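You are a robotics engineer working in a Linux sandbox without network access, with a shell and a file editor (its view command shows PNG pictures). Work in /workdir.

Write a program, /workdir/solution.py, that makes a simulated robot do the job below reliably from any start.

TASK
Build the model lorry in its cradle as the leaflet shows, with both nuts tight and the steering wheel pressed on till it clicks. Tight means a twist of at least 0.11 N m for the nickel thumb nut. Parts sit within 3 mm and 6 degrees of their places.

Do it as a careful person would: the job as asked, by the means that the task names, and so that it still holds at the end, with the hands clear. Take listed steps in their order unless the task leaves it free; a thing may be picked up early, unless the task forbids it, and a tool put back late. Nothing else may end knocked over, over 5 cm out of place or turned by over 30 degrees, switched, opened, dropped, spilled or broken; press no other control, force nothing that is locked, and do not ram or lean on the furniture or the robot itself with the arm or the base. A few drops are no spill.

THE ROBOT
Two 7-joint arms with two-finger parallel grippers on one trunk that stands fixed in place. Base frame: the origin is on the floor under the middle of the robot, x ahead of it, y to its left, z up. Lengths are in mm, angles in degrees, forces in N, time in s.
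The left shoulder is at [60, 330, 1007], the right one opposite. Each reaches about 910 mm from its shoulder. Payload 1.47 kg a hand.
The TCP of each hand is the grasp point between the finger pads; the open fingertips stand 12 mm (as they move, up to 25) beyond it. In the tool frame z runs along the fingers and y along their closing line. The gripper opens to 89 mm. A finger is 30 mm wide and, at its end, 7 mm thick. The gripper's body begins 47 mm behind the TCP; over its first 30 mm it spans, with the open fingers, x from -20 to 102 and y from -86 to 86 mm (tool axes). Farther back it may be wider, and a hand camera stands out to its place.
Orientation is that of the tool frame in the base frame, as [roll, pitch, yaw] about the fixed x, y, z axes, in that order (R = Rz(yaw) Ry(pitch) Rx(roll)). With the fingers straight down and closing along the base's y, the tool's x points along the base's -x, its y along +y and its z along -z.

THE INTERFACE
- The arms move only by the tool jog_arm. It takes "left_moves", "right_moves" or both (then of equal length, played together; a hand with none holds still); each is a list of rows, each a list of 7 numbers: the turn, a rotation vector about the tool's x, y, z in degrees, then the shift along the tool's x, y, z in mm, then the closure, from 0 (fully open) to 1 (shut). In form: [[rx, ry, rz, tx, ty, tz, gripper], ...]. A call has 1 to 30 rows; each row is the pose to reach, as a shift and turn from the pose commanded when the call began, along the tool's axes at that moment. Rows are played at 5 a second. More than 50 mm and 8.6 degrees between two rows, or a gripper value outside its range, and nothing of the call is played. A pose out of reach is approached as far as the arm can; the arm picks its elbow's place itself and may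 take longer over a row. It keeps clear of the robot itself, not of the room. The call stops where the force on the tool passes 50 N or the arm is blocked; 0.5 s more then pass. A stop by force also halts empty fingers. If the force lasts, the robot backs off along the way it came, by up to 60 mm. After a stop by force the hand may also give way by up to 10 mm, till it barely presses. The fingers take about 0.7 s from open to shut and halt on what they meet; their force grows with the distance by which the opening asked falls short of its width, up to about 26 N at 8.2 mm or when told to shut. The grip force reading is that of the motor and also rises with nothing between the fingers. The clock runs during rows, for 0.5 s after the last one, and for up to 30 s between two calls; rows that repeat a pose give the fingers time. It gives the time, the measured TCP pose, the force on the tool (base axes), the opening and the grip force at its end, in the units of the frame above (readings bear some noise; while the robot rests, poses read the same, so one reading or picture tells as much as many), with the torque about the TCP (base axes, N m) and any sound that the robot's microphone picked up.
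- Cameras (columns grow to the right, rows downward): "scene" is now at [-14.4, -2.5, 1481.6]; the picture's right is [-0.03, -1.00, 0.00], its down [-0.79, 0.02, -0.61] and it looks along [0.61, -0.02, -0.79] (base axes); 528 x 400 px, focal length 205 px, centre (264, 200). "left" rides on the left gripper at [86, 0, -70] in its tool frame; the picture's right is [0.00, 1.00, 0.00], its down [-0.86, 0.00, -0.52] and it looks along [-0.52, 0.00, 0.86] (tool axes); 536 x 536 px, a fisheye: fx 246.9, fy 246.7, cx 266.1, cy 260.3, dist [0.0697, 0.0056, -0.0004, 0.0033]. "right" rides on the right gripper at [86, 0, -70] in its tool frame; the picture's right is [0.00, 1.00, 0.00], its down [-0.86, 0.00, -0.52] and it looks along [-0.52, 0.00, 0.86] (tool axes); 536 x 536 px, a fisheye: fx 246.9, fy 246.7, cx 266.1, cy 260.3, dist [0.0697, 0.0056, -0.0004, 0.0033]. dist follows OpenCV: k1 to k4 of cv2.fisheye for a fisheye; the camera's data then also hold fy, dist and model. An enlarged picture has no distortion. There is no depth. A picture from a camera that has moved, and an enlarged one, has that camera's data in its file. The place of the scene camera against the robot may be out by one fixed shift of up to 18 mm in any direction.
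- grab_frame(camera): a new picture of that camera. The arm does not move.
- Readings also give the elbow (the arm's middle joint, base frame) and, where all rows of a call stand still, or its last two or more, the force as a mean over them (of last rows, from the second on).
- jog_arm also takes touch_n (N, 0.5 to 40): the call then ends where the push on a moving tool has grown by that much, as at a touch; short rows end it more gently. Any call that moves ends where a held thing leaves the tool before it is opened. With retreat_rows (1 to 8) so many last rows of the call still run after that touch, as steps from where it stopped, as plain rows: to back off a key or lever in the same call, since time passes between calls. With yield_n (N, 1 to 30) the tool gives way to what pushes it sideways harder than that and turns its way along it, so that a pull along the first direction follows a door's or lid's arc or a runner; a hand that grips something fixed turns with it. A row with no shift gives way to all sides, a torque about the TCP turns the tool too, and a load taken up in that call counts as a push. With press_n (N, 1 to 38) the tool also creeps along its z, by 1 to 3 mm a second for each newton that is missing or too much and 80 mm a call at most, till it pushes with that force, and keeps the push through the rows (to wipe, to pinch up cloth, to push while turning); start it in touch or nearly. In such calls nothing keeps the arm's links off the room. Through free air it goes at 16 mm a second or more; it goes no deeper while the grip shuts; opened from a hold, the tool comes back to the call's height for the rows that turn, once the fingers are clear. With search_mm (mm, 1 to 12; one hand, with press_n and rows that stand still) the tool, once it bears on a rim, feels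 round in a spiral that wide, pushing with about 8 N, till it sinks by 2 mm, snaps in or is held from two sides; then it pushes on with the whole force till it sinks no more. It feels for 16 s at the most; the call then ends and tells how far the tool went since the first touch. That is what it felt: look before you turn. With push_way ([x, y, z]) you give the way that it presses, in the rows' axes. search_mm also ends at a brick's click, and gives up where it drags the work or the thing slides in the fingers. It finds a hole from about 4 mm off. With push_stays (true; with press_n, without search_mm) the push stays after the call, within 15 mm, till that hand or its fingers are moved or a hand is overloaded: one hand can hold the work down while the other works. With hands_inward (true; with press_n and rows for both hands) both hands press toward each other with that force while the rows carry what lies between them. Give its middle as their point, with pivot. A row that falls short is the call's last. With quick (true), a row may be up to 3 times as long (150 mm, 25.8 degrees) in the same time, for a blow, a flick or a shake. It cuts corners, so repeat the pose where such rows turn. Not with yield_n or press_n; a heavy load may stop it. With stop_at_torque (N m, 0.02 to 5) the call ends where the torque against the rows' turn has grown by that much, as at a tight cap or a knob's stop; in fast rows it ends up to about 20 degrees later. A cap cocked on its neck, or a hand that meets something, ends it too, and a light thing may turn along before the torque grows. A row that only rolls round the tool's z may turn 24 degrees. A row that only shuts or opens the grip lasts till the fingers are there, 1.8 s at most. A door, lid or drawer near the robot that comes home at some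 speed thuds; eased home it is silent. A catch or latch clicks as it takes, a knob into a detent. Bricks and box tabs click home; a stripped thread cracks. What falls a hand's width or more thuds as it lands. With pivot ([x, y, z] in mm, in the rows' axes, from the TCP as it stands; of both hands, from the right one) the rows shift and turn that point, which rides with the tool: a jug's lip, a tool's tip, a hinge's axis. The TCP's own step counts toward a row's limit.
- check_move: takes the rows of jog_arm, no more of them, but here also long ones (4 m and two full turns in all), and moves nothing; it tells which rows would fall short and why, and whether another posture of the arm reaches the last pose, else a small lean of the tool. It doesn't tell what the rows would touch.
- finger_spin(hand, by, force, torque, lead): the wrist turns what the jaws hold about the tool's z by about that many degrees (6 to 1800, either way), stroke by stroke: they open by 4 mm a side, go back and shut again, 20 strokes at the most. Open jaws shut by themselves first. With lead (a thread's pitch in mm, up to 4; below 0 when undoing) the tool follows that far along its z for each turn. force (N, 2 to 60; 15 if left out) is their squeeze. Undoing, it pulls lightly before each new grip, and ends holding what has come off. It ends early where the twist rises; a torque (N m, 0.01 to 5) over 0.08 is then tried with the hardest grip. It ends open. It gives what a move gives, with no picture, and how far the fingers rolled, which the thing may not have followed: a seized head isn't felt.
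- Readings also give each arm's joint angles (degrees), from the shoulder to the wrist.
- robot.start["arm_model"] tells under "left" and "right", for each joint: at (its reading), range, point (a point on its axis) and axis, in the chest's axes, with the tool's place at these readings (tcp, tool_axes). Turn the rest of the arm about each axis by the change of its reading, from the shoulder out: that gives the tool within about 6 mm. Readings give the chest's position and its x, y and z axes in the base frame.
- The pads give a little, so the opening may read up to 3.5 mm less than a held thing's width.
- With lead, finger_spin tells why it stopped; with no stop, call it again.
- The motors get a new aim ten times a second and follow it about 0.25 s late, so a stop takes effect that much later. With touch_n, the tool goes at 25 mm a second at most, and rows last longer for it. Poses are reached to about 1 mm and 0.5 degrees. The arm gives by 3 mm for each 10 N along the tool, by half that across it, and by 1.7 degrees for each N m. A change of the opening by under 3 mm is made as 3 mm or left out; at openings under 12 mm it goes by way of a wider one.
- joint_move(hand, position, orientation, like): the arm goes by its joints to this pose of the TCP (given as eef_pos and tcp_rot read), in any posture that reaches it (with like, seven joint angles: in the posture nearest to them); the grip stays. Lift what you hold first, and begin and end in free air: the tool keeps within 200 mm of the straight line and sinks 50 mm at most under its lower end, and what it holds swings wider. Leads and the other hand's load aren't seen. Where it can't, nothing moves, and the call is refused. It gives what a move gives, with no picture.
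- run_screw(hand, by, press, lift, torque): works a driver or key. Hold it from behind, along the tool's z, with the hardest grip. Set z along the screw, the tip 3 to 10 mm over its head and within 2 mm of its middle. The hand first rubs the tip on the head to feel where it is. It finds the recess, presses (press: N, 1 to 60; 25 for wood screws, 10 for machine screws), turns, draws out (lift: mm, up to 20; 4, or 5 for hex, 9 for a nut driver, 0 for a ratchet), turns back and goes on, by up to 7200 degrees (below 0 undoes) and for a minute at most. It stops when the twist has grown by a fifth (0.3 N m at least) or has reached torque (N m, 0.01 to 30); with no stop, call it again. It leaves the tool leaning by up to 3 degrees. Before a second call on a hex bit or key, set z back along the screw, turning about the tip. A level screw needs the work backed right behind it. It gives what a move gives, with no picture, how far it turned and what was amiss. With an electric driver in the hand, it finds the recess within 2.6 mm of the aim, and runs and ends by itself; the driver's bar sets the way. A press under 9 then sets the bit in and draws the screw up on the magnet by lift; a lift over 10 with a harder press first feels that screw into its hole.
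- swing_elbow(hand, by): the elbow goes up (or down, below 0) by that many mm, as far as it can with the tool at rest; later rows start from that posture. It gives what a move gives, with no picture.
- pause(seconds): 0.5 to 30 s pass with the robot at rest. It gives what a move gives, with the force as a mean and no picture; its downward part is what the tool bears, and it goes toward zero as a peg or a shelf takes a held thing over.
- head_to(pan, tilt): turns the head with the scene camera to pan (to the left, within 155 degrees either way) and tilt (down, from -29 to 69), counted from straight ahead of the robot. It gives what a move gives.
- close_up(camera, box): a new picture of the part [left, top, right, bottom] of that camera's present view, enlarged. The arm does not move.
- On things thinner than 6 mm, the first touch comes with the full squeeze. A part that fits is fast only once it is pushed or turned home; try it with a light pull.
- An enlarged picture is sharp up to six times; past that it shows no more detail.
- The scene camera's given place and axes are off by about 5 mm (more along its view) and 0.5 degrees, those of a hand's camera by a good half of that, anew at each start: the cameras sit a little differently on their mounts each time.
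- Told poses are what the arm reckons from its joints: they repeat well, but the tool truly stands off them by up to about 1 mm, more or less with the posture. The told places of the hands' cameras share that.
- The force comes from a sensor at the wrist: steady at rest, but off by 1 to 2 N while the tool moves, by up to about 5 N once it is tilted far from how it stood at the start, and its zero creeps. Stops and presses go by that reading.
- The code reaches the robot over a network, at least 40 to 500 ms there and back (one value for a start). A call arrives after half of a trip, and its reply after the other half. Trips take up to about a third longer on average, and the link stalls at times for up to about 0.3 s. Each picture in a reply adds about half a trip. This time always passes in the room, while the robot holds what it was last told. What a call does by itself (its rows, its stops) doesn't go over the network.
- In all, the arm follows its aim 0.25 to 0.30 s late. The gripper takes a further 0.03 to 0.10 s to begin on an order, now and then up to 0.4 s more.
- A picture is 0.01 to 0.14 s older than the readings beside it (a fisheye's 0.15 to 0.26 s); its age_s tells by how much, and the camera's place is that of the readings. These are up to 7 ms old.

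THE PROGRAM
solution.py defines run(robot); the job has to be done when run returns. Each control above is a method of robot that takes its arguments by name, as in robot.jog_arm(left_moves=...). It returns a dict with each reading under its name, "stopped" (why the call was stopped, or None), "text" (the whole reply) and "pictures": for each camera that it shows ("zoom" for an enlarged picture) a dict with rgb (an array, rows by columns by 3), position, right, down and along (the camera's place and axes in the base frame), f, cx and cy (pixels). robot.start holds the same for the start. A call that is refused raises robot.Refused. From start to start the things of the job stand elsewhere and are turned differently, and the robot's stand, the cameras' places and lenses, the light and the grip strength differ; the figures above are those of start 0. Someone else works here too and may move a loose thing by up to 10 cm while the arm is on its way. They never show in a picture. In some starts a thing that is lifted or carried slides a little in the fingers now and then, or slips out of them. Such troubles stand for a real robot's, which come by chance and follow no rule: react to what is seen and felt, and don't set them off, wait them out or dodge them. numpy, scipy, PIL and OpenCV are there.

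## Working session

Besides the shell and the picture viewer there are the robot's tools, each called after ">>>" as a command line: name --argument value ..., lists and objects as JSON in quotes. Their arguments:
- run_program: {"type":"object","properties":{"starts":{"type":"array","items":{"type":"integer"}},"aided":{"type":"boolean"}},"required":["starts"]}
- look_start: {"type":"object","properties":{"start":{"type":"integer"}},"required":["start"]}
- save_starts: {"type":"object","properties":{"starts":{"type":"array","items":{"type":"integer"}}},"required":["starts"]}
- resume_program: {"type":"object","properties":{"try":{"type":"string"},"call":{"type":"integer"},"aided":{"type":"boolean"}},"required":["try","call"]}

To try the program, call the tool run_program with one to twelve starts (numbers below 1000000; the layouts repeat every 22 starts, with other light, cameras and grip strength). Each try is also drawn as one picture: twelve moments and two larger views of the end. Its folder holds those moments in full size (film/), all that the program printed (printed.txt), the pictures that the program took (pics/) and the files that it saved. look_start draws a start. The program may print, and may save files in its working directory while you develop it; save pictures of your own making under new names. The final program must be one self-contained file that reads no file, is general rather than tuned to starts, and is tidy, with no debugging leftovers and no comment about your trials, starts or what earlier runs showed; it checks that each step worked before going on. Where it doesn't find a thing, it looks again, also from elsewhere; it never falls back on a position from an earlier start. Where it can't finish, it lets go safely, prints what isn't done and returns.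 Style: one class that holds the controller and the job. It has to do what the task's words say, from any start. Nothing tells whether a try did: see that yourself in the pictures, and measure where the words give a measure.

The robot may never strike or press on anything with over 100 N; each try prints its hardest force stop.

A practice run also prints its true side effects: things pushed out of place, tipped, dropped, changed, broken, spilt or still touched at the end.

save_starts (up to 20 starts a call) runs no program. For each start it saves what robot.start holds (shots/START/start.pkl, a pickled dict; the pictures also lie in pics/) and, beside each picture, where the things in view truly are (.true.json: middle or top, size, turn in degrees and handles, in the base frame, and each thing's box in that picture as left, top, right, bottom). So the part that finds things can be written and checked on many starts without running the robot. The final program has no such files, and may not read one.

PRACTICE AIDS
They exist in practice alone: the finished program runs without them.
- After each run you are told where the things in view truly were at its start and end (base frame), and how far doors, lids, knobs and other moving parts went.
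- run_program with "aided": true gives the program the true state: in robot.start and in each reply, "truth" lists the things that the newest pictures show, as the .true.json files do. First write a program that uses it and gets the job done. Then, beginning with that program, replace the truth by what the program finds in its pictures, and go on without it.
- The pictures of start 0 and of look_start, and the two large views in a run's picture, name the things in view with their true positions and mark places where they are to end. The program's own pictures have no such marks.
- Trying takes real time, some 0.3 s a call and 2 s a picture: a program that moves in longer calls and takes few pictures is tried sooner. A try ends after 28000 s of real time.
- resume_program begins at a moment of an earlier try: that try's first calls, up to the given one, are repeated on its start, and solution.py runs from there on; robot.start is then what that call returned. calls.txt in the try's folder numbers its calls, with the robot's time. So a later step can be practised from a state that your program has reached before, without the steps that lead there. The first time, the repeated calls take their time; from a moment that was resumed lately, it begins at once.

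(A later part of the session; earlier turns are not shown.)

View /workdir/m1.png

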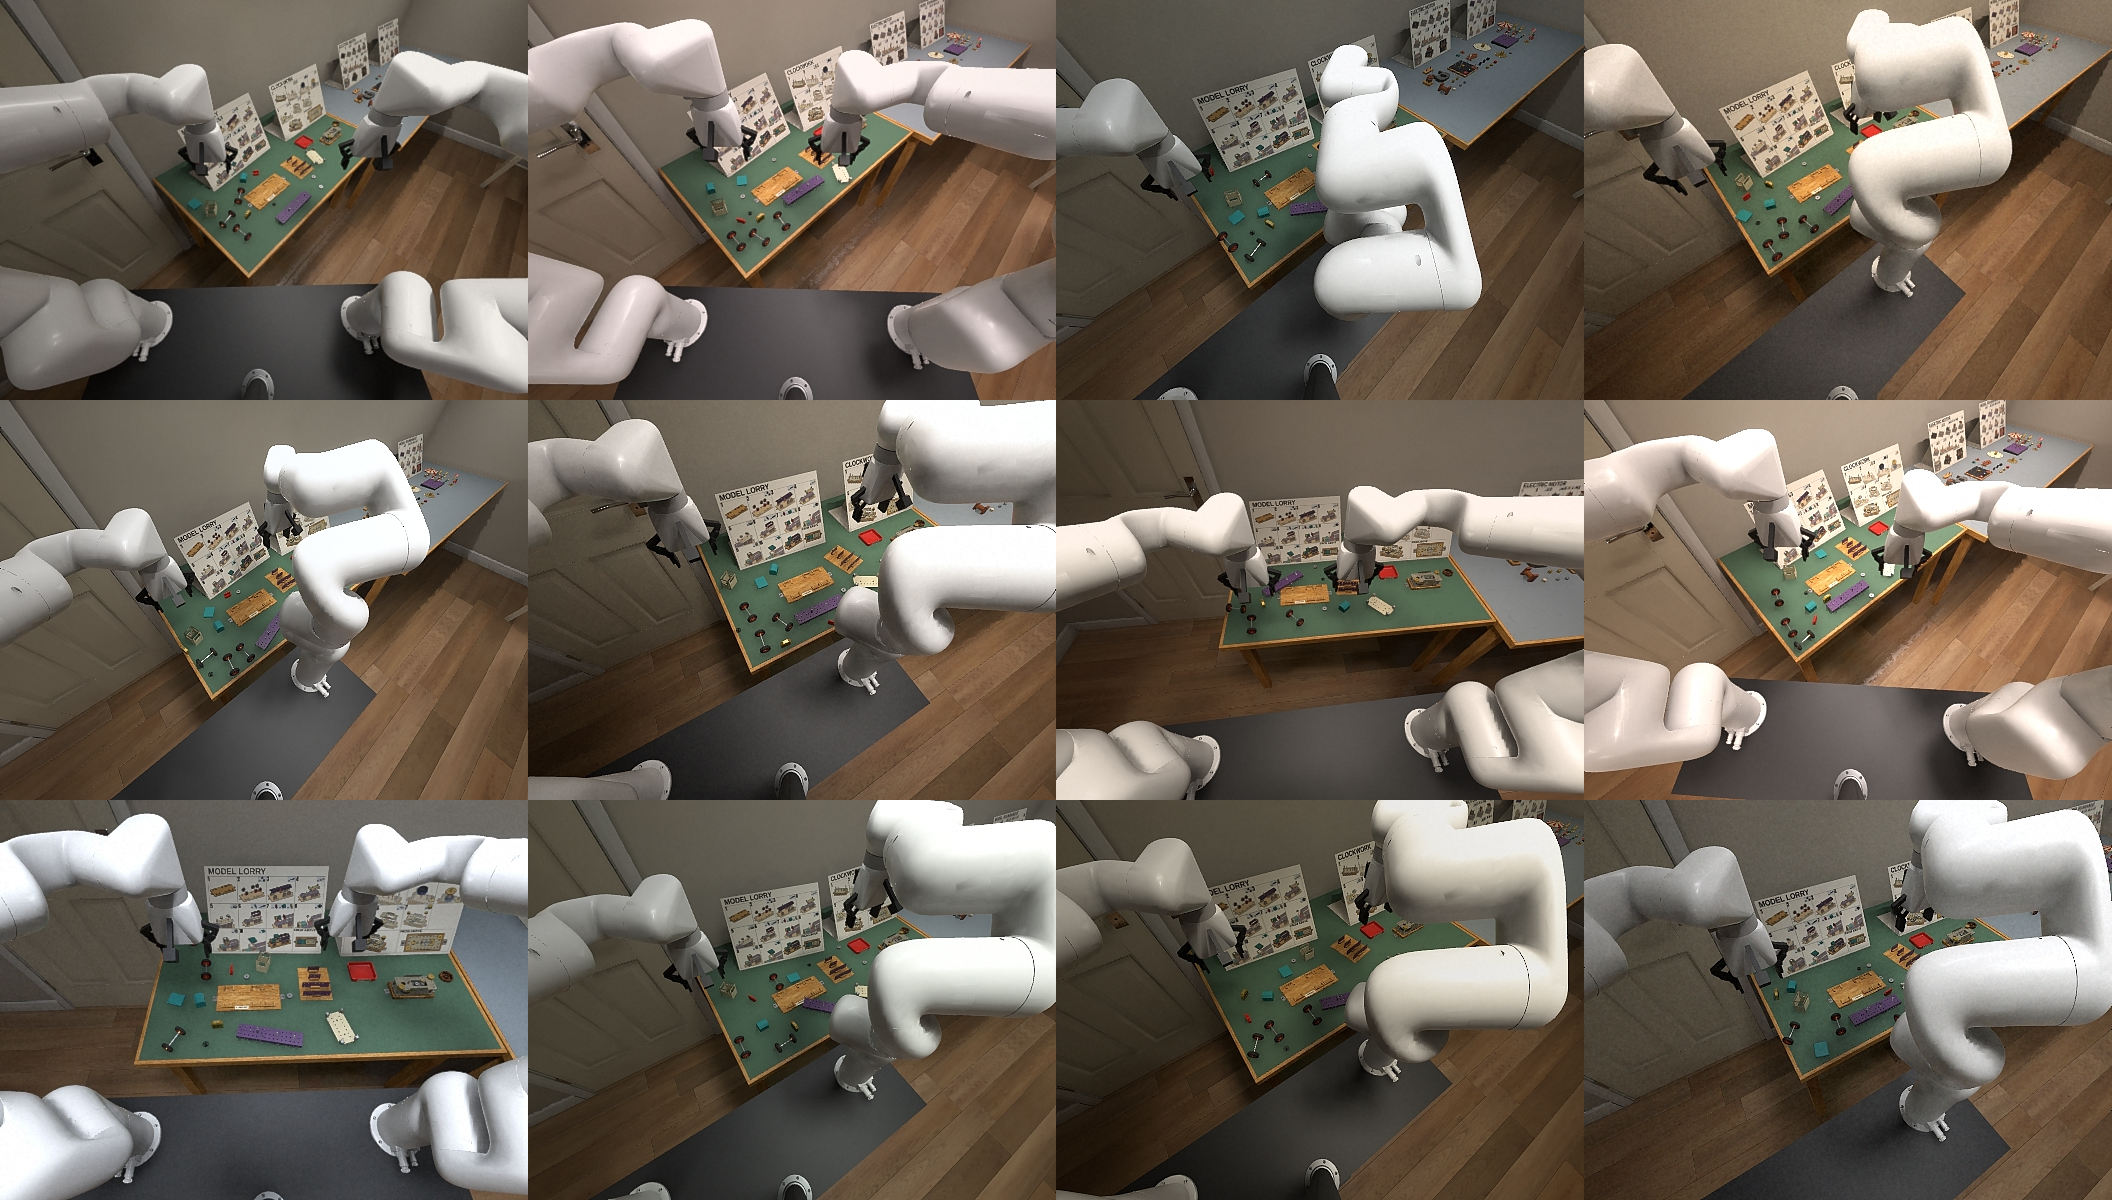

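View /workdir/m2.png

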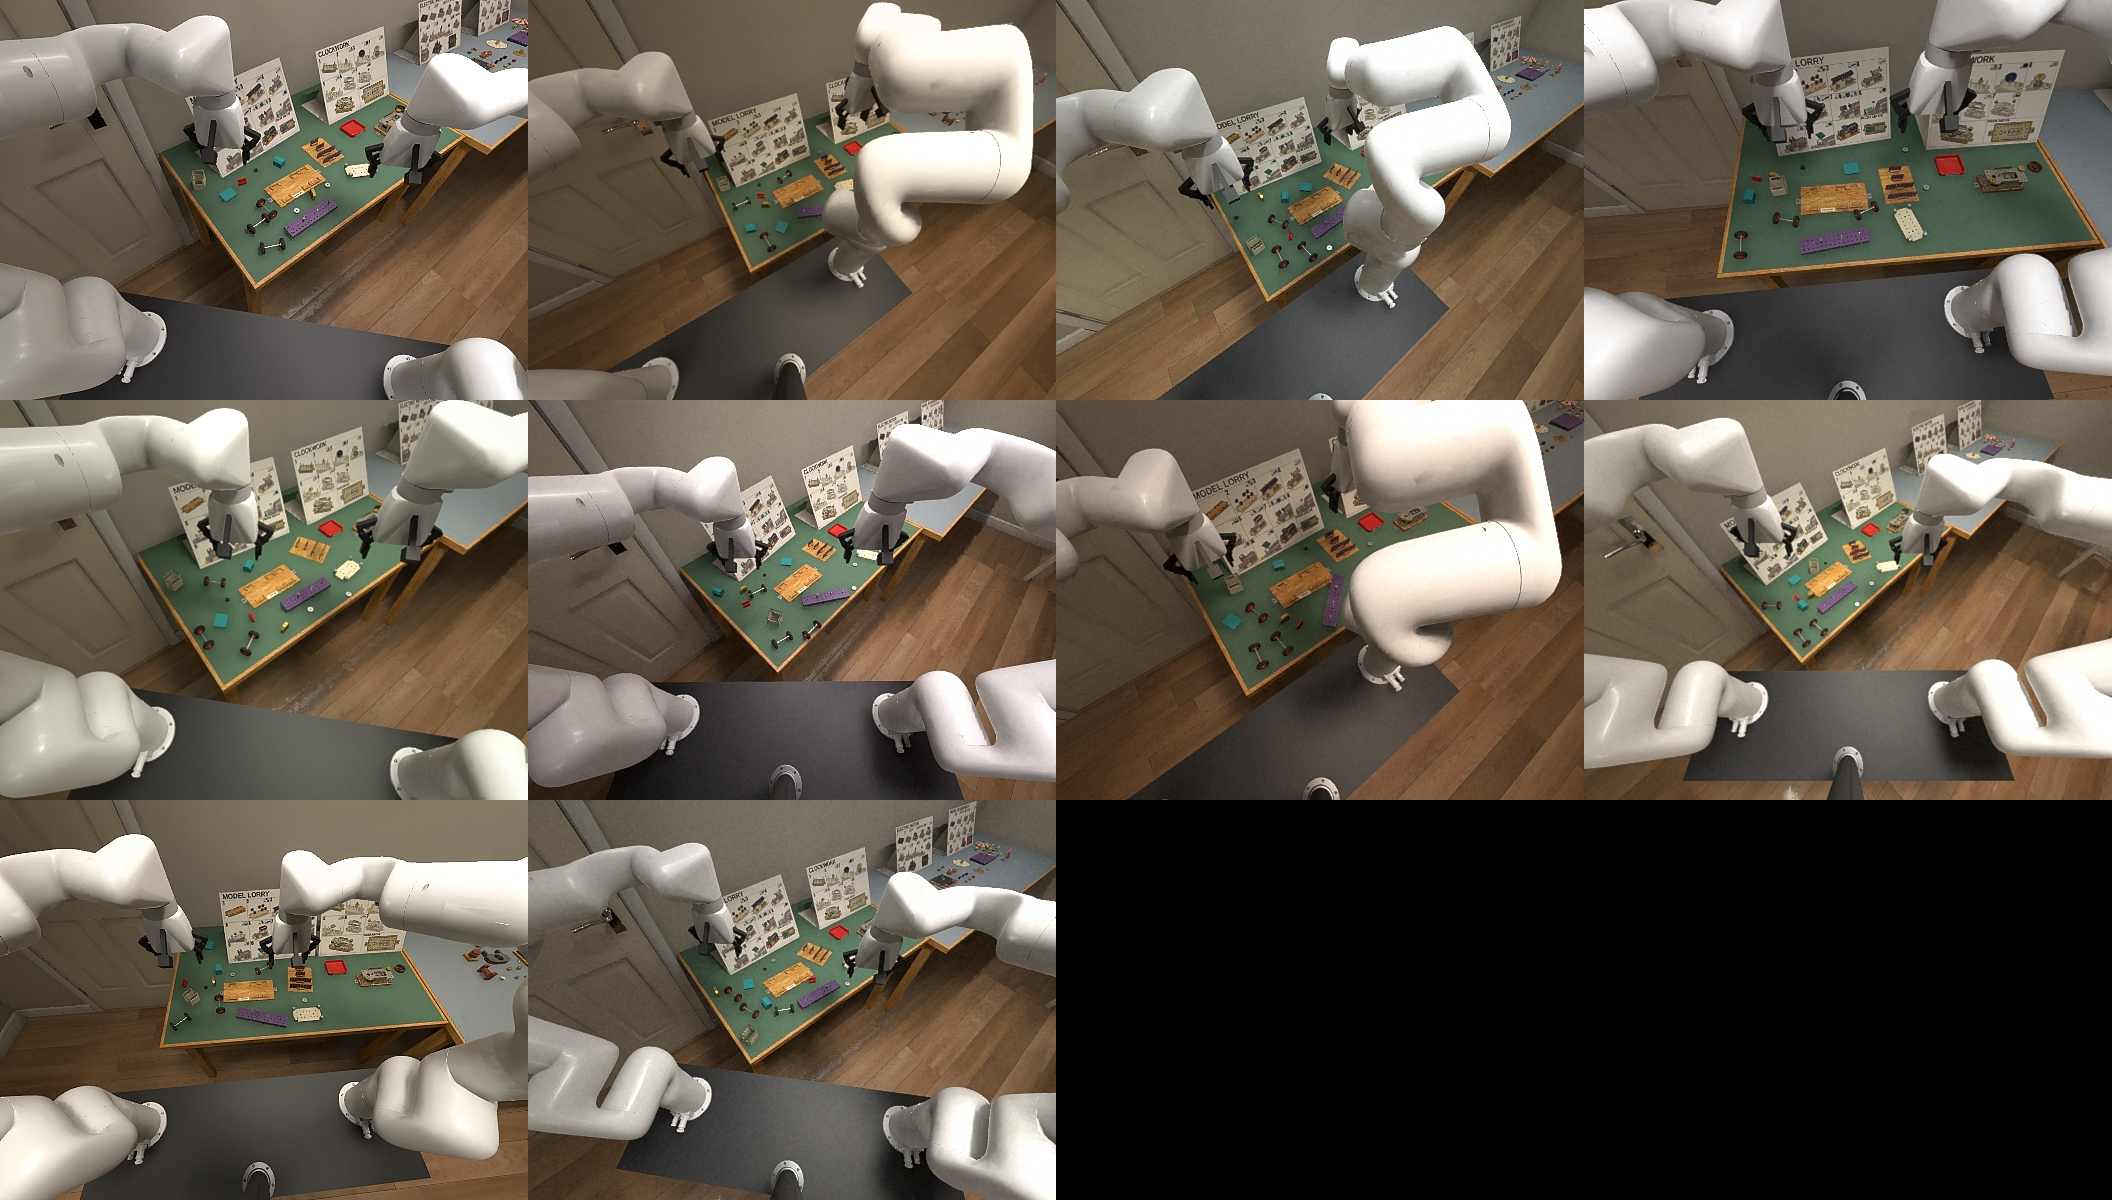

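```bash
cd /workdir; cat > solution.py <<'EOF'
import numpy as np
from PIL import Image
def run(robot):
    print([m for m in dir(robot) if not m.startswith('_')])
    print(robot.start.get('truth'))
    for i,box in enumerate([[200,60,335,160],[200,70,270,125],[262,70,332,125],[200,105,270,160],[262,105,332,160],[205,175,295,220],[285,160,345,210]]):
        r=robot.close_up(camera='scene',box=box)
        p=r['pictures']['zoom']
        print({k:(v if k!='rgb' else v.shape) for k,v in p.items()}, r['t'] if 't' in r else None)
    print(r['text'])
    r=robot.close_up(camera='left',box=[200,200,340,340])
    p=r['pictures']['zoom']
    print({k:(v if k!='rgb' else v.shape) for k,v in p.items()})
    print(r['text'])
EOF
```

```text
(no output)
```

>>> run_program --starts '[8]' --aided true

```text
start 8: the program ran to its end; ended at 1 s after 8 calls; force stops 0; side effects: none; picture: runs/003_start8/film.png
truly, at the start (base frame, mm): wheel set middle [326.0, 271.0, 759.0], turned -119.0 degrees; wheel set middle [771.0, 276.0, 759.0], turned 124.0 degrees; wheel set middle [601.0, 199.0, 759.0], turned 95.0 degrees; lorry chassis middle [330.0, -21.0, 767.0], turned -102.0 degrees; brass radiator middle [373.0, 144.0, 757.0], turned 4.0 degrees; teal bonnet middle [469.0, 209.0, 755.0], turned 16.0 degrees; red seat middle [602.0, 109.0, 753.0], turned -87.0 degrees; cream cab middle [620.0, -10.0, 769.0], turned 71.0 degrees; teal cab roof middle [479.0, 290.0, 747.0], turned 162.0 degrees; load bed middle [354.0, -246.0, 753.0], turned -164.0 degrees; side board middle [482.0, -187.0, 758.0], turned -91.0 degrees; side board middle [518.0, -188.0, 758.0], turned -91.0 degrees; end board middle [554.0, -189.0, 758.0], turned -91.0 degrees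; end board middle [590.0, -190.0, 758.0], turned -91.0 degrees; steering wheel middle [312.0, 177.0, 744.0], turned 77.0 degrees; nickel thumb nut middle [482.0, -95.0, 745.0], turned 57.0 degrees
truly, at the end (base frame, mm): wheel set middle [326.0, 271.0, 759.0], turned -119.0 degrees; wheel set middle [771.0, 276.0, 759.0], turned 124.0 degrees; wheel set middle [601.0, 199.0, 759.0], turned 95.0 degrees; lorry chassis middle [330.0, -21.0, 767.0], turned -102.0 degrees; brass radiator middle [373.0, 144.0, 757.0], turned 4.0 degrees; teal bonnet middle [469.0, 209.0, 755.0], turned 16.0 degrees; red seat middle [602.0, 109.0, 753.0], turned -87.0 degrees; cream cab middle [620.0, -10.0, 769.0], turned 71.0 degrees; teal cab roof middle [479.0, 290.0, 747.0], turned 162.0 degrees; load bed middle [354.0, -246.0, 753.0], turned -164.0 degrees; side board middle [482.0, -187.0, 758.0], turned -91.0 degrees; side board middle [518.0, -188.0, 758.0], turned -91.0 degrees; end board middle [554.0, -189.0, 758.0], turned -91.0 degrees; end board middle [590.0, -190.0, 758.0], turned -91.0 degrees; steering wheel middle [312.0, 177.0, 744.0], turned 77.0 degrees; nickel thumb nut middle [482.0, -95.0, 745.0], turned 57.0 degrees
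p_z': [744.0, 772.0]}, {'name': 'steering wheel', 'centre': [312.0, 177.0, 744.0], 'size': [19.0, 19.0, 9.0], 'yaw': 77.0, 'tilt': 0, 'foot_top_z': [740.0, 749.0]}, {'name': 'nickel thumb nut', 'centre': [482.0, -95.0, 745.0], 'size': [20.0, 20.0, 10.0], 'yaw': 57.0, 'tilt': 0, 'foot_top_z': [740.0, 750.0]}]
{'position': array([ -19.2,   -2.2, 1476.1]), 'right': array([-0.0259, -0.9997,  0.    ]), 'down': array([-0.831 ,  0.0215, -0.5559]), 'along': array([ 0.5557, -0.0144, -0.8313]), 'f': 1031.8, 'cx': 250.3, 'cy': 552.0, 'age_s': 0.042, 'rgb': (400, 528, 3)} None
{'position': array([ -19.3,   -2.2, 1476.1]), 'right': array([-0.026 , -0.9997,  0.    ]), 'down': array([-0.831 ,  0.0216, -0.5559]), 'along': array([ 0.5557, -0.0145, -0.8312]), 'f': 1918.6, 'cx': 474.9, 'cy': 945.5, 'age_s': 0.043, 'rgb': (400, 528, 3)} None
{'position': array([ -19.3,   -2.2, 1476.1]), 'right': array([-0.026 , -0.9997,  0.    ]), 'down': array([-0.831 ,  0.0216, -0.5559]), 'along': array([ 0.5557, -0.0145, -0.8313]), 'f': 1918.6, 'cx': 24.0, 'cy': 945.5, 'age_s': 0.043, 'rgb': (400, 528, 3)} None
{'position': array([ -19.3,   -2.2, 1476.1]), 'right': array([-0.026 , -0.9997,  0.    ]), 'down': array([-0.831 ,  0.0216, -0.5559]), 'along': array([ 0.5557, -0.0144, -0.8312]), 'f': 1918.6, 'cx': 474.9, 'cy': 690.9, 'age_s': 0.043, 'rgb': (400, 528, 3)} None
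{'position': array([ -19.3,   -2.2, 1476.1]), 'right': array([-0.026 , -0.9997,  0.    ]), 'down': array([-0.831 ,  0.0216, -0.5559]), 'along': array([ 0.5557, -0.0144, -0.8313]), 'f': 1918.6, 'cx': 24.0, 'cy': 690.9, 'age_s': 0.033, 'rgb': (400, 528, 3)} None
{'position': array([ -19.3,   -2.2, 1476.1]), 'right': array([-0.026 , -0.9997,  0.    ]), 'down': array([-0.831 ,  0.0216, -0.5559]), 'along': array([ 0.5557, -0.0144, -0.8313]), 'f': 1547.7, 'cx': 346.1, 'cy': 214.7, 'age_s': 0.043, 'rgb': (400, 528, 3)} None
{'position': array([ -19.3,   -2.2, 1476.1]), 'right': array([-0.026 , -0.9997,  0.    ]), 'down': array([-0.831 ,  0.0216, -0.5559]), 'along': array([ 0.5557, -0.0144, -0.8313]), 'f': 2110.5, 'cx': -144.0, 'cy': 320.0, 'age_s': 0.034, 'rgb': (400, 528, 3)} None
8.00 times; it has an f, cx and cy of its own
{'position': array([ 341.4,  177.8, 1099.4]), 'right': array([-1.4e-03,  1.0e+00, -7.0e-04]), 'down': array([0.8555, 0.0016, 0.5178]), 'along': array([ 5.178e-01,  1.000e-04, -8.555e-01]), 'f': 899.2, 'cx': 252.3, 'cy': 229.0, 'age_s': 0.249, 'rgb': (536, 536, 3)}
3.64 times; it has an f, cx and cy of its own
```

```bash
cd /workdir; ls runs/003_start8 runs/003_start8/*/; head -c 600 runs/003_start8/printed.txt; cat runs/003_start8/calls.txt; python3 -c "
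from PIL import Image
import glob
fs=sorted(glob.glob('runs/003_start8/pics/*zoom.png'))
print(fs)
W=Image.new('RGB',(1056,800))
for i,f in enumerate(fs[1:5]): W.paste(Image.open(f),(528*(i%2),400*(i//2)))
W.resize((1584,1200),Image.LANCZOS).save('m1.png')
"
```

```text
runs/003_start8:
calls.txt
film
film.png
pics
printed.txt
solution.py

runs/003_start8/film/:
00_0s.png
01_0s.png
02_0s.png
03_0s.png
04_0s.png
05_0s.png
06_1s.png
07_1s.png
08_1s.png
09_1s.png
10_1s.png
11_1s.png

runs/003_start8/pics/:
000_left.json
000_left.png
000_right.json
000_right.png
000_scene.json
000_scene.png
001_zoom.json
001_zoom.png
002_zoom.json
002_zoom.png
003_zoom.json
003_zoom.png
004_zoom.json
004_zoom.png
005_zoom.json
005_zoom.png
006_zoom.json
006_zoom.png
007_zoom.json
007_zoom.png
008_zoom.json
008_zoom.png
['Refused', 'start']
[{'name': 'wheel set', 'centre': [326.0, 271.0, 759.0], 'size': [38.0, 74.0, 38.0], 'yaw': -119.0, 'tilt': 0, 'foot_top_z': [740.0, 778.0]}, {'name': 'wheel set', 'centre': [771.0, 276.0, 759.0], 'size': [38.0, 74.0, 38.0], 'yaw': 124.0, 'tilt': 0, 'foot_top_z': [740.0, 778.0]}, {'name': 'wheel set', 'centre': [601.0, 199.0, 759.0], 'size': [38.0, 74.0, 38.0], 'yaw': 95.0, 'tilt': 0, 'foot_top_z': [740.0, 778.0]}, {'name': 'lorry chassis', 'centre': [330.0, -21.0, 767.0], 'size': [202.0, 44.0, 54.0], 'yaw': -102.0, 'tilt': 0, 'foot_top_z': [740.0, 794.0]}, {'name': 'brass 1 0.1 s close_up
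2 0.1 s close_up
3 0.2 s close_up
4 0.3 s close_up
5 0.4 s close_up
6 0.6 s close_up
7 0.6 s close_up
8 0.7 s close_up
['runs/003_start8/pics/001_zoom.png', 'runs/003_start8/pics/002_zoom.png', 'runs/003_start8/pics/003_zoom.png', 'runs/003_start8/pics/004_zoom.png', 'runs/003_start8/pics/005_zoom.png', 'runs/003_start8/pics/006_zoom.png', 'runs/003_start8/pics/007_zoom.png', 'runs/003_start8/pics/008_zoom.png']
```

View /workdir/m1.png

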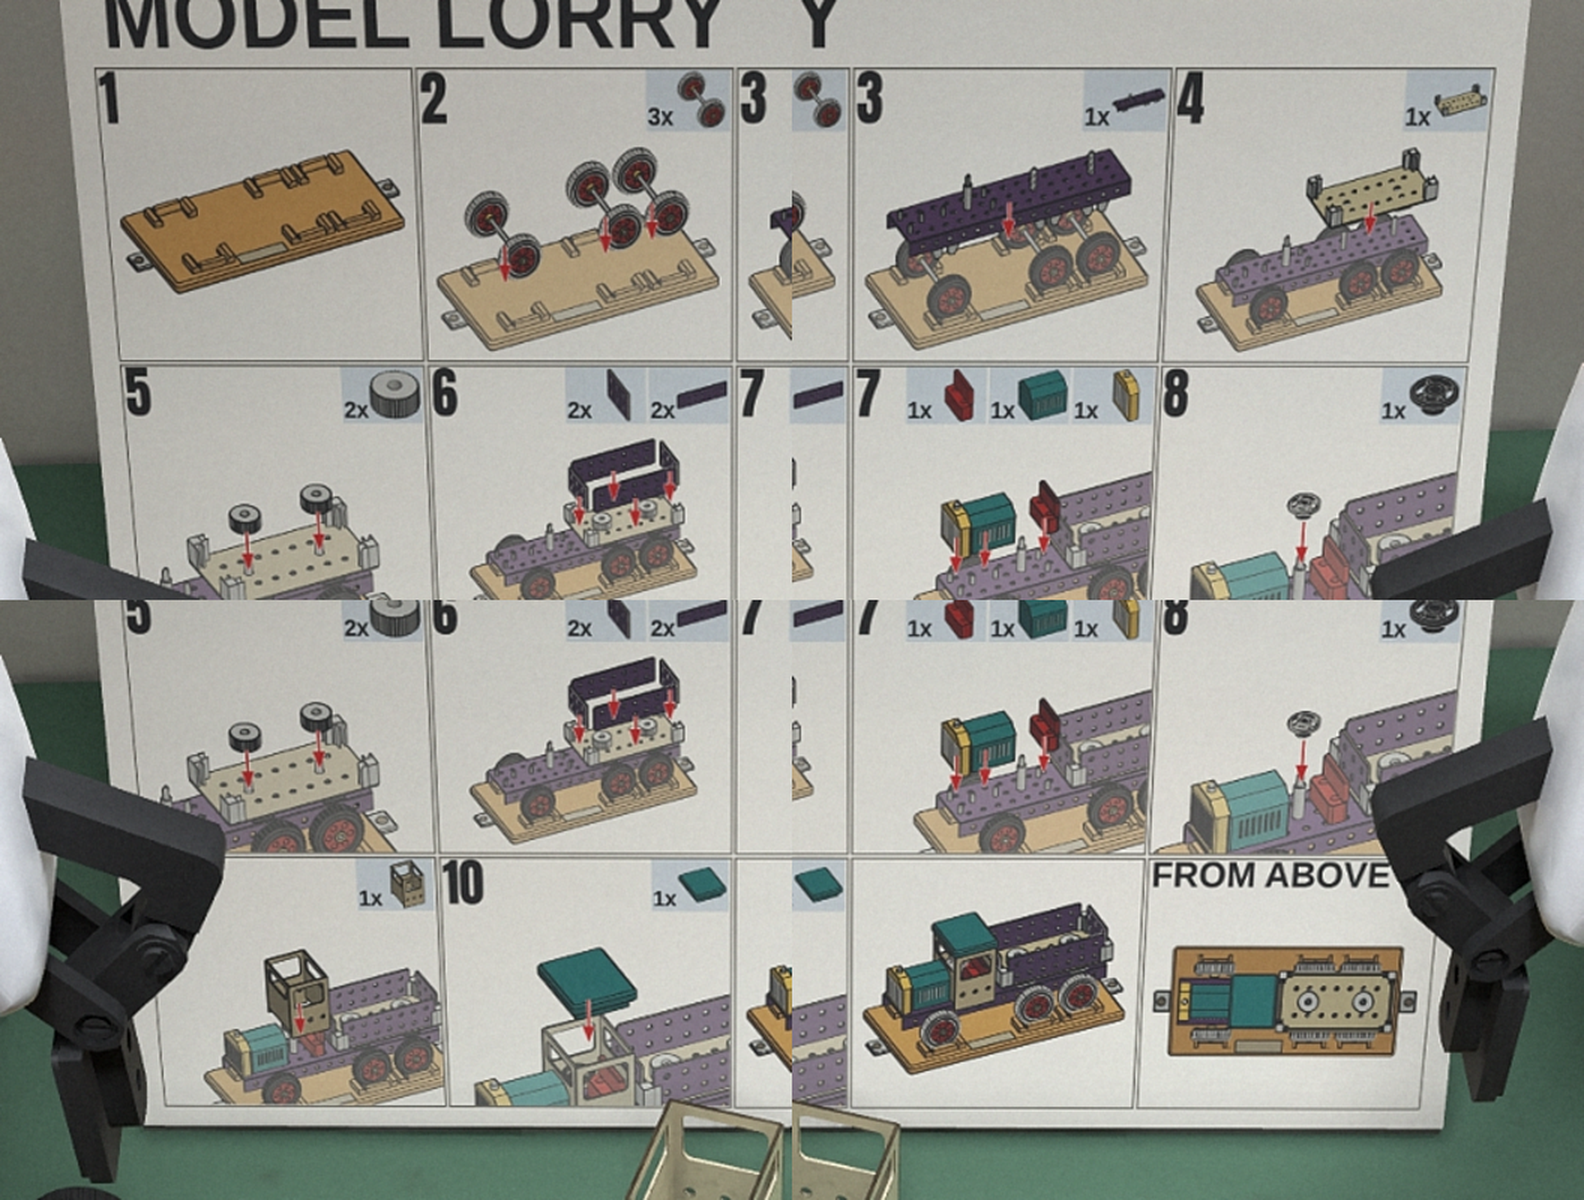

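View /workdir/runs/003_start8/film.png

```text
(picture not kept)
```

```bash
mkdir -p /workdir/dev; cd /workdir; cat > dev/lib0.py <<'EOF'
import numpy as np, time, pickle
from scipy.spatial.transform import Rotation as Rot
def rpy(a): return Rot.from_euler('xyz',a,degrees=True).as_matrix()
def down(yaw, tilt=0, side=0):
    """tool z down, tool x (camera side) pointing to yaw; tilt about tool y"""
    c,s=np.cos(np.radians(yaw)),np.sin(np.radians(yaw))
    R=np.array([[c,s,0],[s,-c,0],[0,0,-1.]])
    return R@Rot.from_euler('yx',[tilt,side],degrees=True).as_matrix()
def project(p,X):
    X=np.atleast_2d(np.asarray(X,float))-p['position']
    x,y,z=X@p['right'],X@p['down'],X@p['along']
    if p.get('model')=='fisheye':
        r=np.hypot(x,y)+1e-9; th=np.arctan2(r,z); k=p['dist']
        d=th*(1+k[0]*th**2+k[1]*th**4+k[2]*th**6+k[3]*th**8)
        return np.c_[p['cx']+p['f']*d*x/r,p['cy']+p['fy']*d*y/r]
    return np.c_[p['cx']+p['f']*x/z,p['cy']+p.get('fy',p['f'])*y/z]
class Ctl:
    def __init__(s,robot):
        s.r=robot; s.last=robot.start; s.grip={h:1-robot.start[h+'_gripper_width']/89 for h in('left','right')}
        for h in s.grip: s.grip[h]=float(np.clip(s.grip[h],0,1))
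        s.pics=dict(robot.start.get('pictures',{})); s.n=0; s.log=[]
    def pose(s,h): return np.array(s.last[h+'_eef_pos']),rpy(s.last[h+'_tcp_rot'])
    def call(s,name,**k):
        t=time.time(); r=getattr(s.r,name)(**k); s.n+=1
        if 'left_eef_pos' in r or 'right_eef_pos' in r: s.last={**s.last,**r}
        s.pics.update(r.get('pictures') or {})
        s.dt=time.time()-t
        return r
    def rows(s,h,p,R,grip=None,step=40,ang=8):
        p0,R0=s.pose(h); d=R0.T@(np.array(p,float)-p0); rv=Rot.from_matrix(R0.T@R).as_rotvec(degrees=True)
        n=int(max(1,np.ceil(np.linalg.norm(d)/step),np.ceil(np.linalg.norm(rv)/ang)))
        if grip is not None: s.grip[h]=grip
        return [[*map(float,rv*i/n),*map(float,d*i/n),s.grip[h]] for i in range(1,n+1)]
    def go(s,h,p,R=None,grip=None,step=40,ang=8,hold=0,**k):
        if R is None: R=s.pose(h)[1]
        while True:
            rows=s.rows(h,p,R,grip,step,ang); rows+= [rows[-1]]*hold
            r=s.call('jog_arm',**{h+'_moves':rows[:30]},**k)
            if len(rows)<=30 or r['stopped']: break
        q,Q=s.pose(h)
        print(s.n,'go',h,np.round(p,1),'err',np.round(q-p,1),np.round(Rot.from_matrix(Q@R.T).as_rotvec(degrees=True),1),'w',r.get(h+'_gripper_width'),'F',r.get(h+'_force'),r['stopped'],list(r.get('pictures') or {}),'%.1fs'%s.dt,r.get(h+'_joint angles'))
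        return r
    def zoom(s,h,X,size,tag=None):
        p=s.pics[h]; c=project(p,X)[0]; half=size/2*p['f']/np.linalg.norm(np.array(X)-p['position'])
        r=s.call('close_up',camera=h,box=[int(round(v)) for v in (c[0]-half,c[1]-half,c[0]+half,c[1]+half)])
        z=r['pictures']['zoom']; s.log.append(dict(tag=tag,hand=h,pic=z,pos=s.last[h+'_eef_pos'],rot=s.last[h+'_tcp_rot'],n=s.n))
        return z
    def save(s): pickle.dump(s.log,open('log.pkl','wb'))
EOF
cat > solution.py <<'EOF'
import sys,os; sys.path.insert(0,'/workdir/dev')
from lib0 import *
def run(robot):
    print(os.getcwd(), os.cpu_count())
    c=Ctl(robot)
    r=c.go('left',[400,400,1100],down(180))
    print(r['text']); print(r.keys())
    r=c.go('right',[400,-400,1100],down(180))
    for j in range(3):
        for i in range(4):
            x0=207+i*30.5;y0=76+j*26
            r=c.call('close_up',camera='scene',box=[int(x0-4),int(y0-1),int(x0+35),int(y0+28)]); print(c.dt)
    r=c.call('check_move',left_moves=[[0,0,-90,0,0,0,0],[0,0,-180,0,0,0,0]]); print(r)
    r=c.call('check_move',left_moves=[[0,0,90,0,0,0,0],[0,0,180,0,0,0,0]]); print(r)
    r=c.call('pause',seconds=0.5); print(r,c.dt)
    r=c.call('grab_frame',camera='left'); print(r.keys(),r['text'],c.dt)
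    r=c.call('joint_move',hand='left',position=[480,60,950],orientation=[180,0,180]); print(r,c.dt)
    r=c.call('grab_frame',camera='left'); print(r.keys(),r['text'],c.dt)
EOF
```

```text
(no output)
```

>>> run_program --starts '[8]'

```text
start 8: the program ran to its end; ended at 9 s after 20 calls; force stops 0; side effects: none; picture: runs/004_start8/film.png
truly, at the start (base frame, mm): wheel set middle [326.0, 271.0, 759.0], turned -119.0 degrees; wheel set middle [771.0, 276.0, 759.0], turned 124.0 degrees; wheel set middle [601.0, 199.0, 759.0], turned 95.0 degrees; lorry chassis middle [330.0, -21.0, 767.0], turned -102.0 degrees; brass radiator middle [373.0, 144.0, 757.0], turned 4.0 degrees; teal bonnet middle [469.0, 209.0, 755.0], turned 16.0 degrees; red seat middle [602.0, 109.0, 753.0], turned -87.0 degrees; cream cab middle [620.0, -10.0, 769.0], turned 71.0 degrees; teal cab roof middle [479.0, 290.0, 747.0], turned 162.0 degrees; load bed middle [354.0, -246.0, 753.0], turned -164.0 degrees; side board middle [482.0, -187.0, 758.0], turned -91.0 degrees; side board middle [518.0, -188.0, 758.0], turned -91.0 degrees; end board middle [554.0, -189.0, 758.0], turned -91.0 degrees; end board middle [590.0, -190.0, 758.0], turned -91.0 degrees; steering wheel middle [312.0, 177.0, 744.0], turned 77.0 degrees; nickel thumb nut middle [482.0, -95.0, 745.0], turned 57.0 degrees
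truly, at the end (base frame, mm): wheel set middle [326.0, 271.0, 759.0], turned -119.0 degrees; wheel set middle [771.0, 276.0, 759.0], turned 124.0 degrees; wheel set middle [601.0, 199.0, 759.0], turned 95.0 degrees; lorry chassis middle [330.0, -21.0, 767.0], turned -102.0 degrees; brass radiator middle [373.0, 144.0, 757.0], turned 4.0 degrees; teal bonnet middle [469.0, 209.0, 755.0], turned 16.0 degrees; red seat middle [602.0, 109.0, 753.0], turned -87.0 degrees; cream cab middle [620.0, -10.0, 769.0], turned 71.0 degrees; teal cab roof middle [479.0, 290.0, 747.0], turned 162.0 degrees; load bed middle [354.0, -246.0, 753.0], turned -164.0 degrees; side board middle [482.0, -187.0, 758.0], turned -91.0 degrees; side board middle [518.0, -188.0, 758.0], turned -91.0 degrees; end board middle [554.0, -189.0, 758.0], turned -91.0 degrees; end board middle [590.0, -190.0, 758.0], turned -91.0 degrees; steering wheel middle [312.0, 177.0, 744.0], turned 77.0 degrees; nickel thumb nut middle [482.0, -95.0, 745.0], turned 57.0 degrees
mean force': [-0.07, -0.04, 0.21], 'left_ft_torque': [-0.01, -0.03, 0.0], 'left_gripper_width': 88.7, 'left_gripper_force': 0.1, 'left_joint angles': [35.3, -31.9, -33.6, 118.5, -17.0, 88.9, -173.7], 'left_elbow': [-19.0, 421.9, 1279.0], 'right_eef_pos': [399.2, -400.1, 1099.9], 'right_tcp_rot': [180.0, 0.0, -179.9], 'right_force': [0.1, -0.1, 0.2], 'right_mean force': [-0.01, -0.09, 0.16], 'right_ft_torque': [0.02, 0.01, -0.01], 'right_gripper_width': 88.7, 'right_gripper_force': 0.0, 'right_joint angles': [56.3, -42.3, -44.3, 117.4, -28.2, 95.0, -162.2], 'right_elbow': [-2.9, -491.1, 1249.1], 'chest position': [-0.1, -0.2, 1007.0], 'chest axes': [[1.0, 0.0, 0.0], [0.0, 1.0, 0.0], [0.0, 0.0, 1.0]], 'head pan, tilt': [-1.5, 56.2], 'pictures':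 {}} 0.26595616340637207
dict_keys(['stopped', 'text', 'taken', 'pictures']) taken 0.5919520854949951
{'stopped': None, 'text': 't: 9.2\nleft_eef_pos: [480.4, 61.0, 950.0]\nleft_tcp_rot: [179.9, 0.0, 180.0]\nleft_force: [0.0, 0.0, 0.0]\nleft_ft_torque: [-0.01, -0.01, 0.0]\nleft_gripper_width: 88.7\nleft_gripper_force: 0.0\nleft_joint angles: [34.7, 6.5, -2.1, 112.0, 0.1, 61.6, -147.4]\nleft_elbow: [131.0, 283.0, 1292.0]\nright_eef_pos: [399.7, -399.6, 1100.1]\nright_tcp_rot: [180.0, 0.0, -179.9]\nright_force: [0.1, -0.2, 0.2]\nright_ft_torque: [0.04, 0.02, 0.0]\nright_gripper_width: 88.7\nright_gripper_force: 0.0\nright_joint angles: [56.4, -42.2, -44.3, 117.4, -28.1, 94.9, -162.2]\nright_elbow: [-2.9, -491.1, 1249.1]\nchest position: [-0.1, -0.2, 1007.0]\nchest axes: [[1.0, 0.0, 0.0], [0.0, 1.0, 0.0], [0.0, 0.0, 1.0]]\nhead pan, tilt: [-1.5, 56.2]', 't': 9.2, 'left_eef_pos': [480.4, 61.0, 950.0], 'left_tcp_rot': [179.9, 0.0, 180.0], 'left_force': [0.0, 0.0, 0.0], 'left_ft_torque': [-0.01, -0.01, 0.0], 'left_gripper_width': 88.7, 'left_gripper_force': 0.0, 'left_joint angles': [34.7, 6.5, -2.1, 112.0, 0.1, 61.6, -147.4], 'left_elbow': [131.0, 283.0, 1292.0], 'right_eef_pos': [399.7, -399.6, 1100.1], 'right_tcp_rot': [180.0, 0.0, -179.9], 'right_force': [0.1, -0.2, 0.2], 'right_ft_torque': [0.04, 0.02, 0.0], 'right_gripper_width': 88.7, 'right_gripper_force': 0.0, 'right_joint angles': [56.4, -42.2, -44.3, 117.4, -28.1, 94.9, -162.2], 'right_elbow': [-2.9, -491.1, 1249.1], 'chest position': [-0.1, -0.2, 1007.0], 'chest axes': [[1.0, 0.0, 0.0], [0.0, 1.0, 0.0], [0.0, 0.0, 1.0]], 'head pan, tilt': [-1.5, 56.2], 'pictures': {}} 0.7050163745880127
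dict_keys(['stopped', 'text', 'taken', 'pictures']) taken 0.5823421478271484
```

```bash
cd /workdir; cut -c1-420 runs/004_start8/printed.txt | grep -v '^left_\|^right_\|^chest' | head -24; python3 -c "
from PIL import Image
import glob
fs=sorted(glob.glob('runs/004_start8/pics/*zoom.png'))
W=Image.new('RGB',(528*3,800))
for i,f in enumerate(fs[0:6]): W.paste(Image.open(f),(528*(i%3),400*(i//3)))
W.save('m1.png')
for i,f in enumerate(fs[6:]): W.paste(Image.open(f),(528*(i%3),400*(i//3)))
W.save('m2.png')
"
```

```text
/workdir/runs/004_start8 2
1 go left [ 400  400 1100] err [ 0.6 -1.3 -0.3] [-0.  0.  0.] w 88.7 F [-0.3, -0.1, 0.1] None [] 0.8s [35.3, -31.9, -33.6, 118.5, -17.0, 88.9, -173.7]
t: 2.6
left joints allow a turn about the tool's z of: [60.0, -360.0]
head pan, tilt: [-1.5, 56.2]
dict_keys(['stopped', 'text', 't', 'left_eef_pos', 'left_tcp_rot', 'left_force', 'left_ft_torque', 'left_gripper_width', 'left_gripper_force', 'left_joint angles', 'left_elbow', 'right_eef_pos', 'right_tcp_rot', 'right_force', 'right_ft_torque', 'right_gripper_width', 'right_gripper_force', 'right_joint angles', 'right_elbow', "left joints allow a turn about the tool's z of", 'chest position', 'chest axes', 'head pan
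2 go right [ 400 -400 1100] err [-1.1 -0.3 -0.1] [ 0.1 -0.2  0.1] w 88.7 F [-0.2, -0.1, 0.4] None [] 0.6s [56.2, -42.6, -44.2, 117.6, -28.2, 94.8, -162.2]
0.3448915481567383
0.2689356803894043
0.2763371467590332
0.24391961097717285
0.21010899543762207
0.260786771774292
0.31583523750305176
1.311542272567749
0.29862523078918457
0.2626469135284424
0.29411935806274414
0.23325657844543457
{'stopped': None, 'text': 'every row is in reach', 'every row is in reach': '', 'pictures': {}}
{'stopped': None, 'text': "left hand would fall short: row 1, 2 (row 1: the arm would meet the robot's body; short by 0.0 mm and 26.0 degrees; another posture of the arm reaches the last pose)", 'left hand would fall short': "row 1, 2 (row 1: the arm would meet the robot's body; short by 0.0 mm and 26.0 degrees; another posture of the arm reaches the last pose)", 'pictures': {}}
{'stopped': None, 'text': 't: 6.8\nleft_eef_pos: [400.7, 398.7, 1099.7]\nleft_tcp_rot: [-180.0, 0.1, 180.0]\nleft_force: [-0.1, 0.0, 0.1]\nleft_mean force: [-0.07, -0.04, 0.21]\nleft_ft_torque: [-0.01, -0.03, 0.0]\nleft_gripper_width: 88.7\nleft_gripper_force: 0.1\nleft_joint angles: [35.3, -31.9, -33.6, 118.5, -17.0, 88.9, -173.7]\nleft_elbow: [-19.0, 421.9, 1279.0]\nright_eef_pos: [399.2, -400.1, 1099.9]\nright_tcp
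dict_keys(['stopped', 'text', 'taken', 'pictures']) taken 0.5919520854949951
{'stopped': None, 'text': 't: 9.2\nleft_eef_pos: [480.4, 61.0, 950.0]\nleft_tcp_rot: [179.9, 0.0, 180.0]\nleft_force: [0.0, 0.0, 0.0]\nleft_ft_torque: [-0.01, -0.01, 0.0]\nleft_gripper_width: 88.7\nleft_gripper_force: 0.0\nleft_joint angles: [34.7, 6.5, -2.1, 112.0, 0.1, 61.6, -147.4]\nleft_elbow: [131.0, 283.0, 1292.0]\nright_eef_pos: [399.7, -399.6, 1100.1]\nright_tcp_rot: [180.0, 0.0, -179.9]\nright_force: [0.1, -
```

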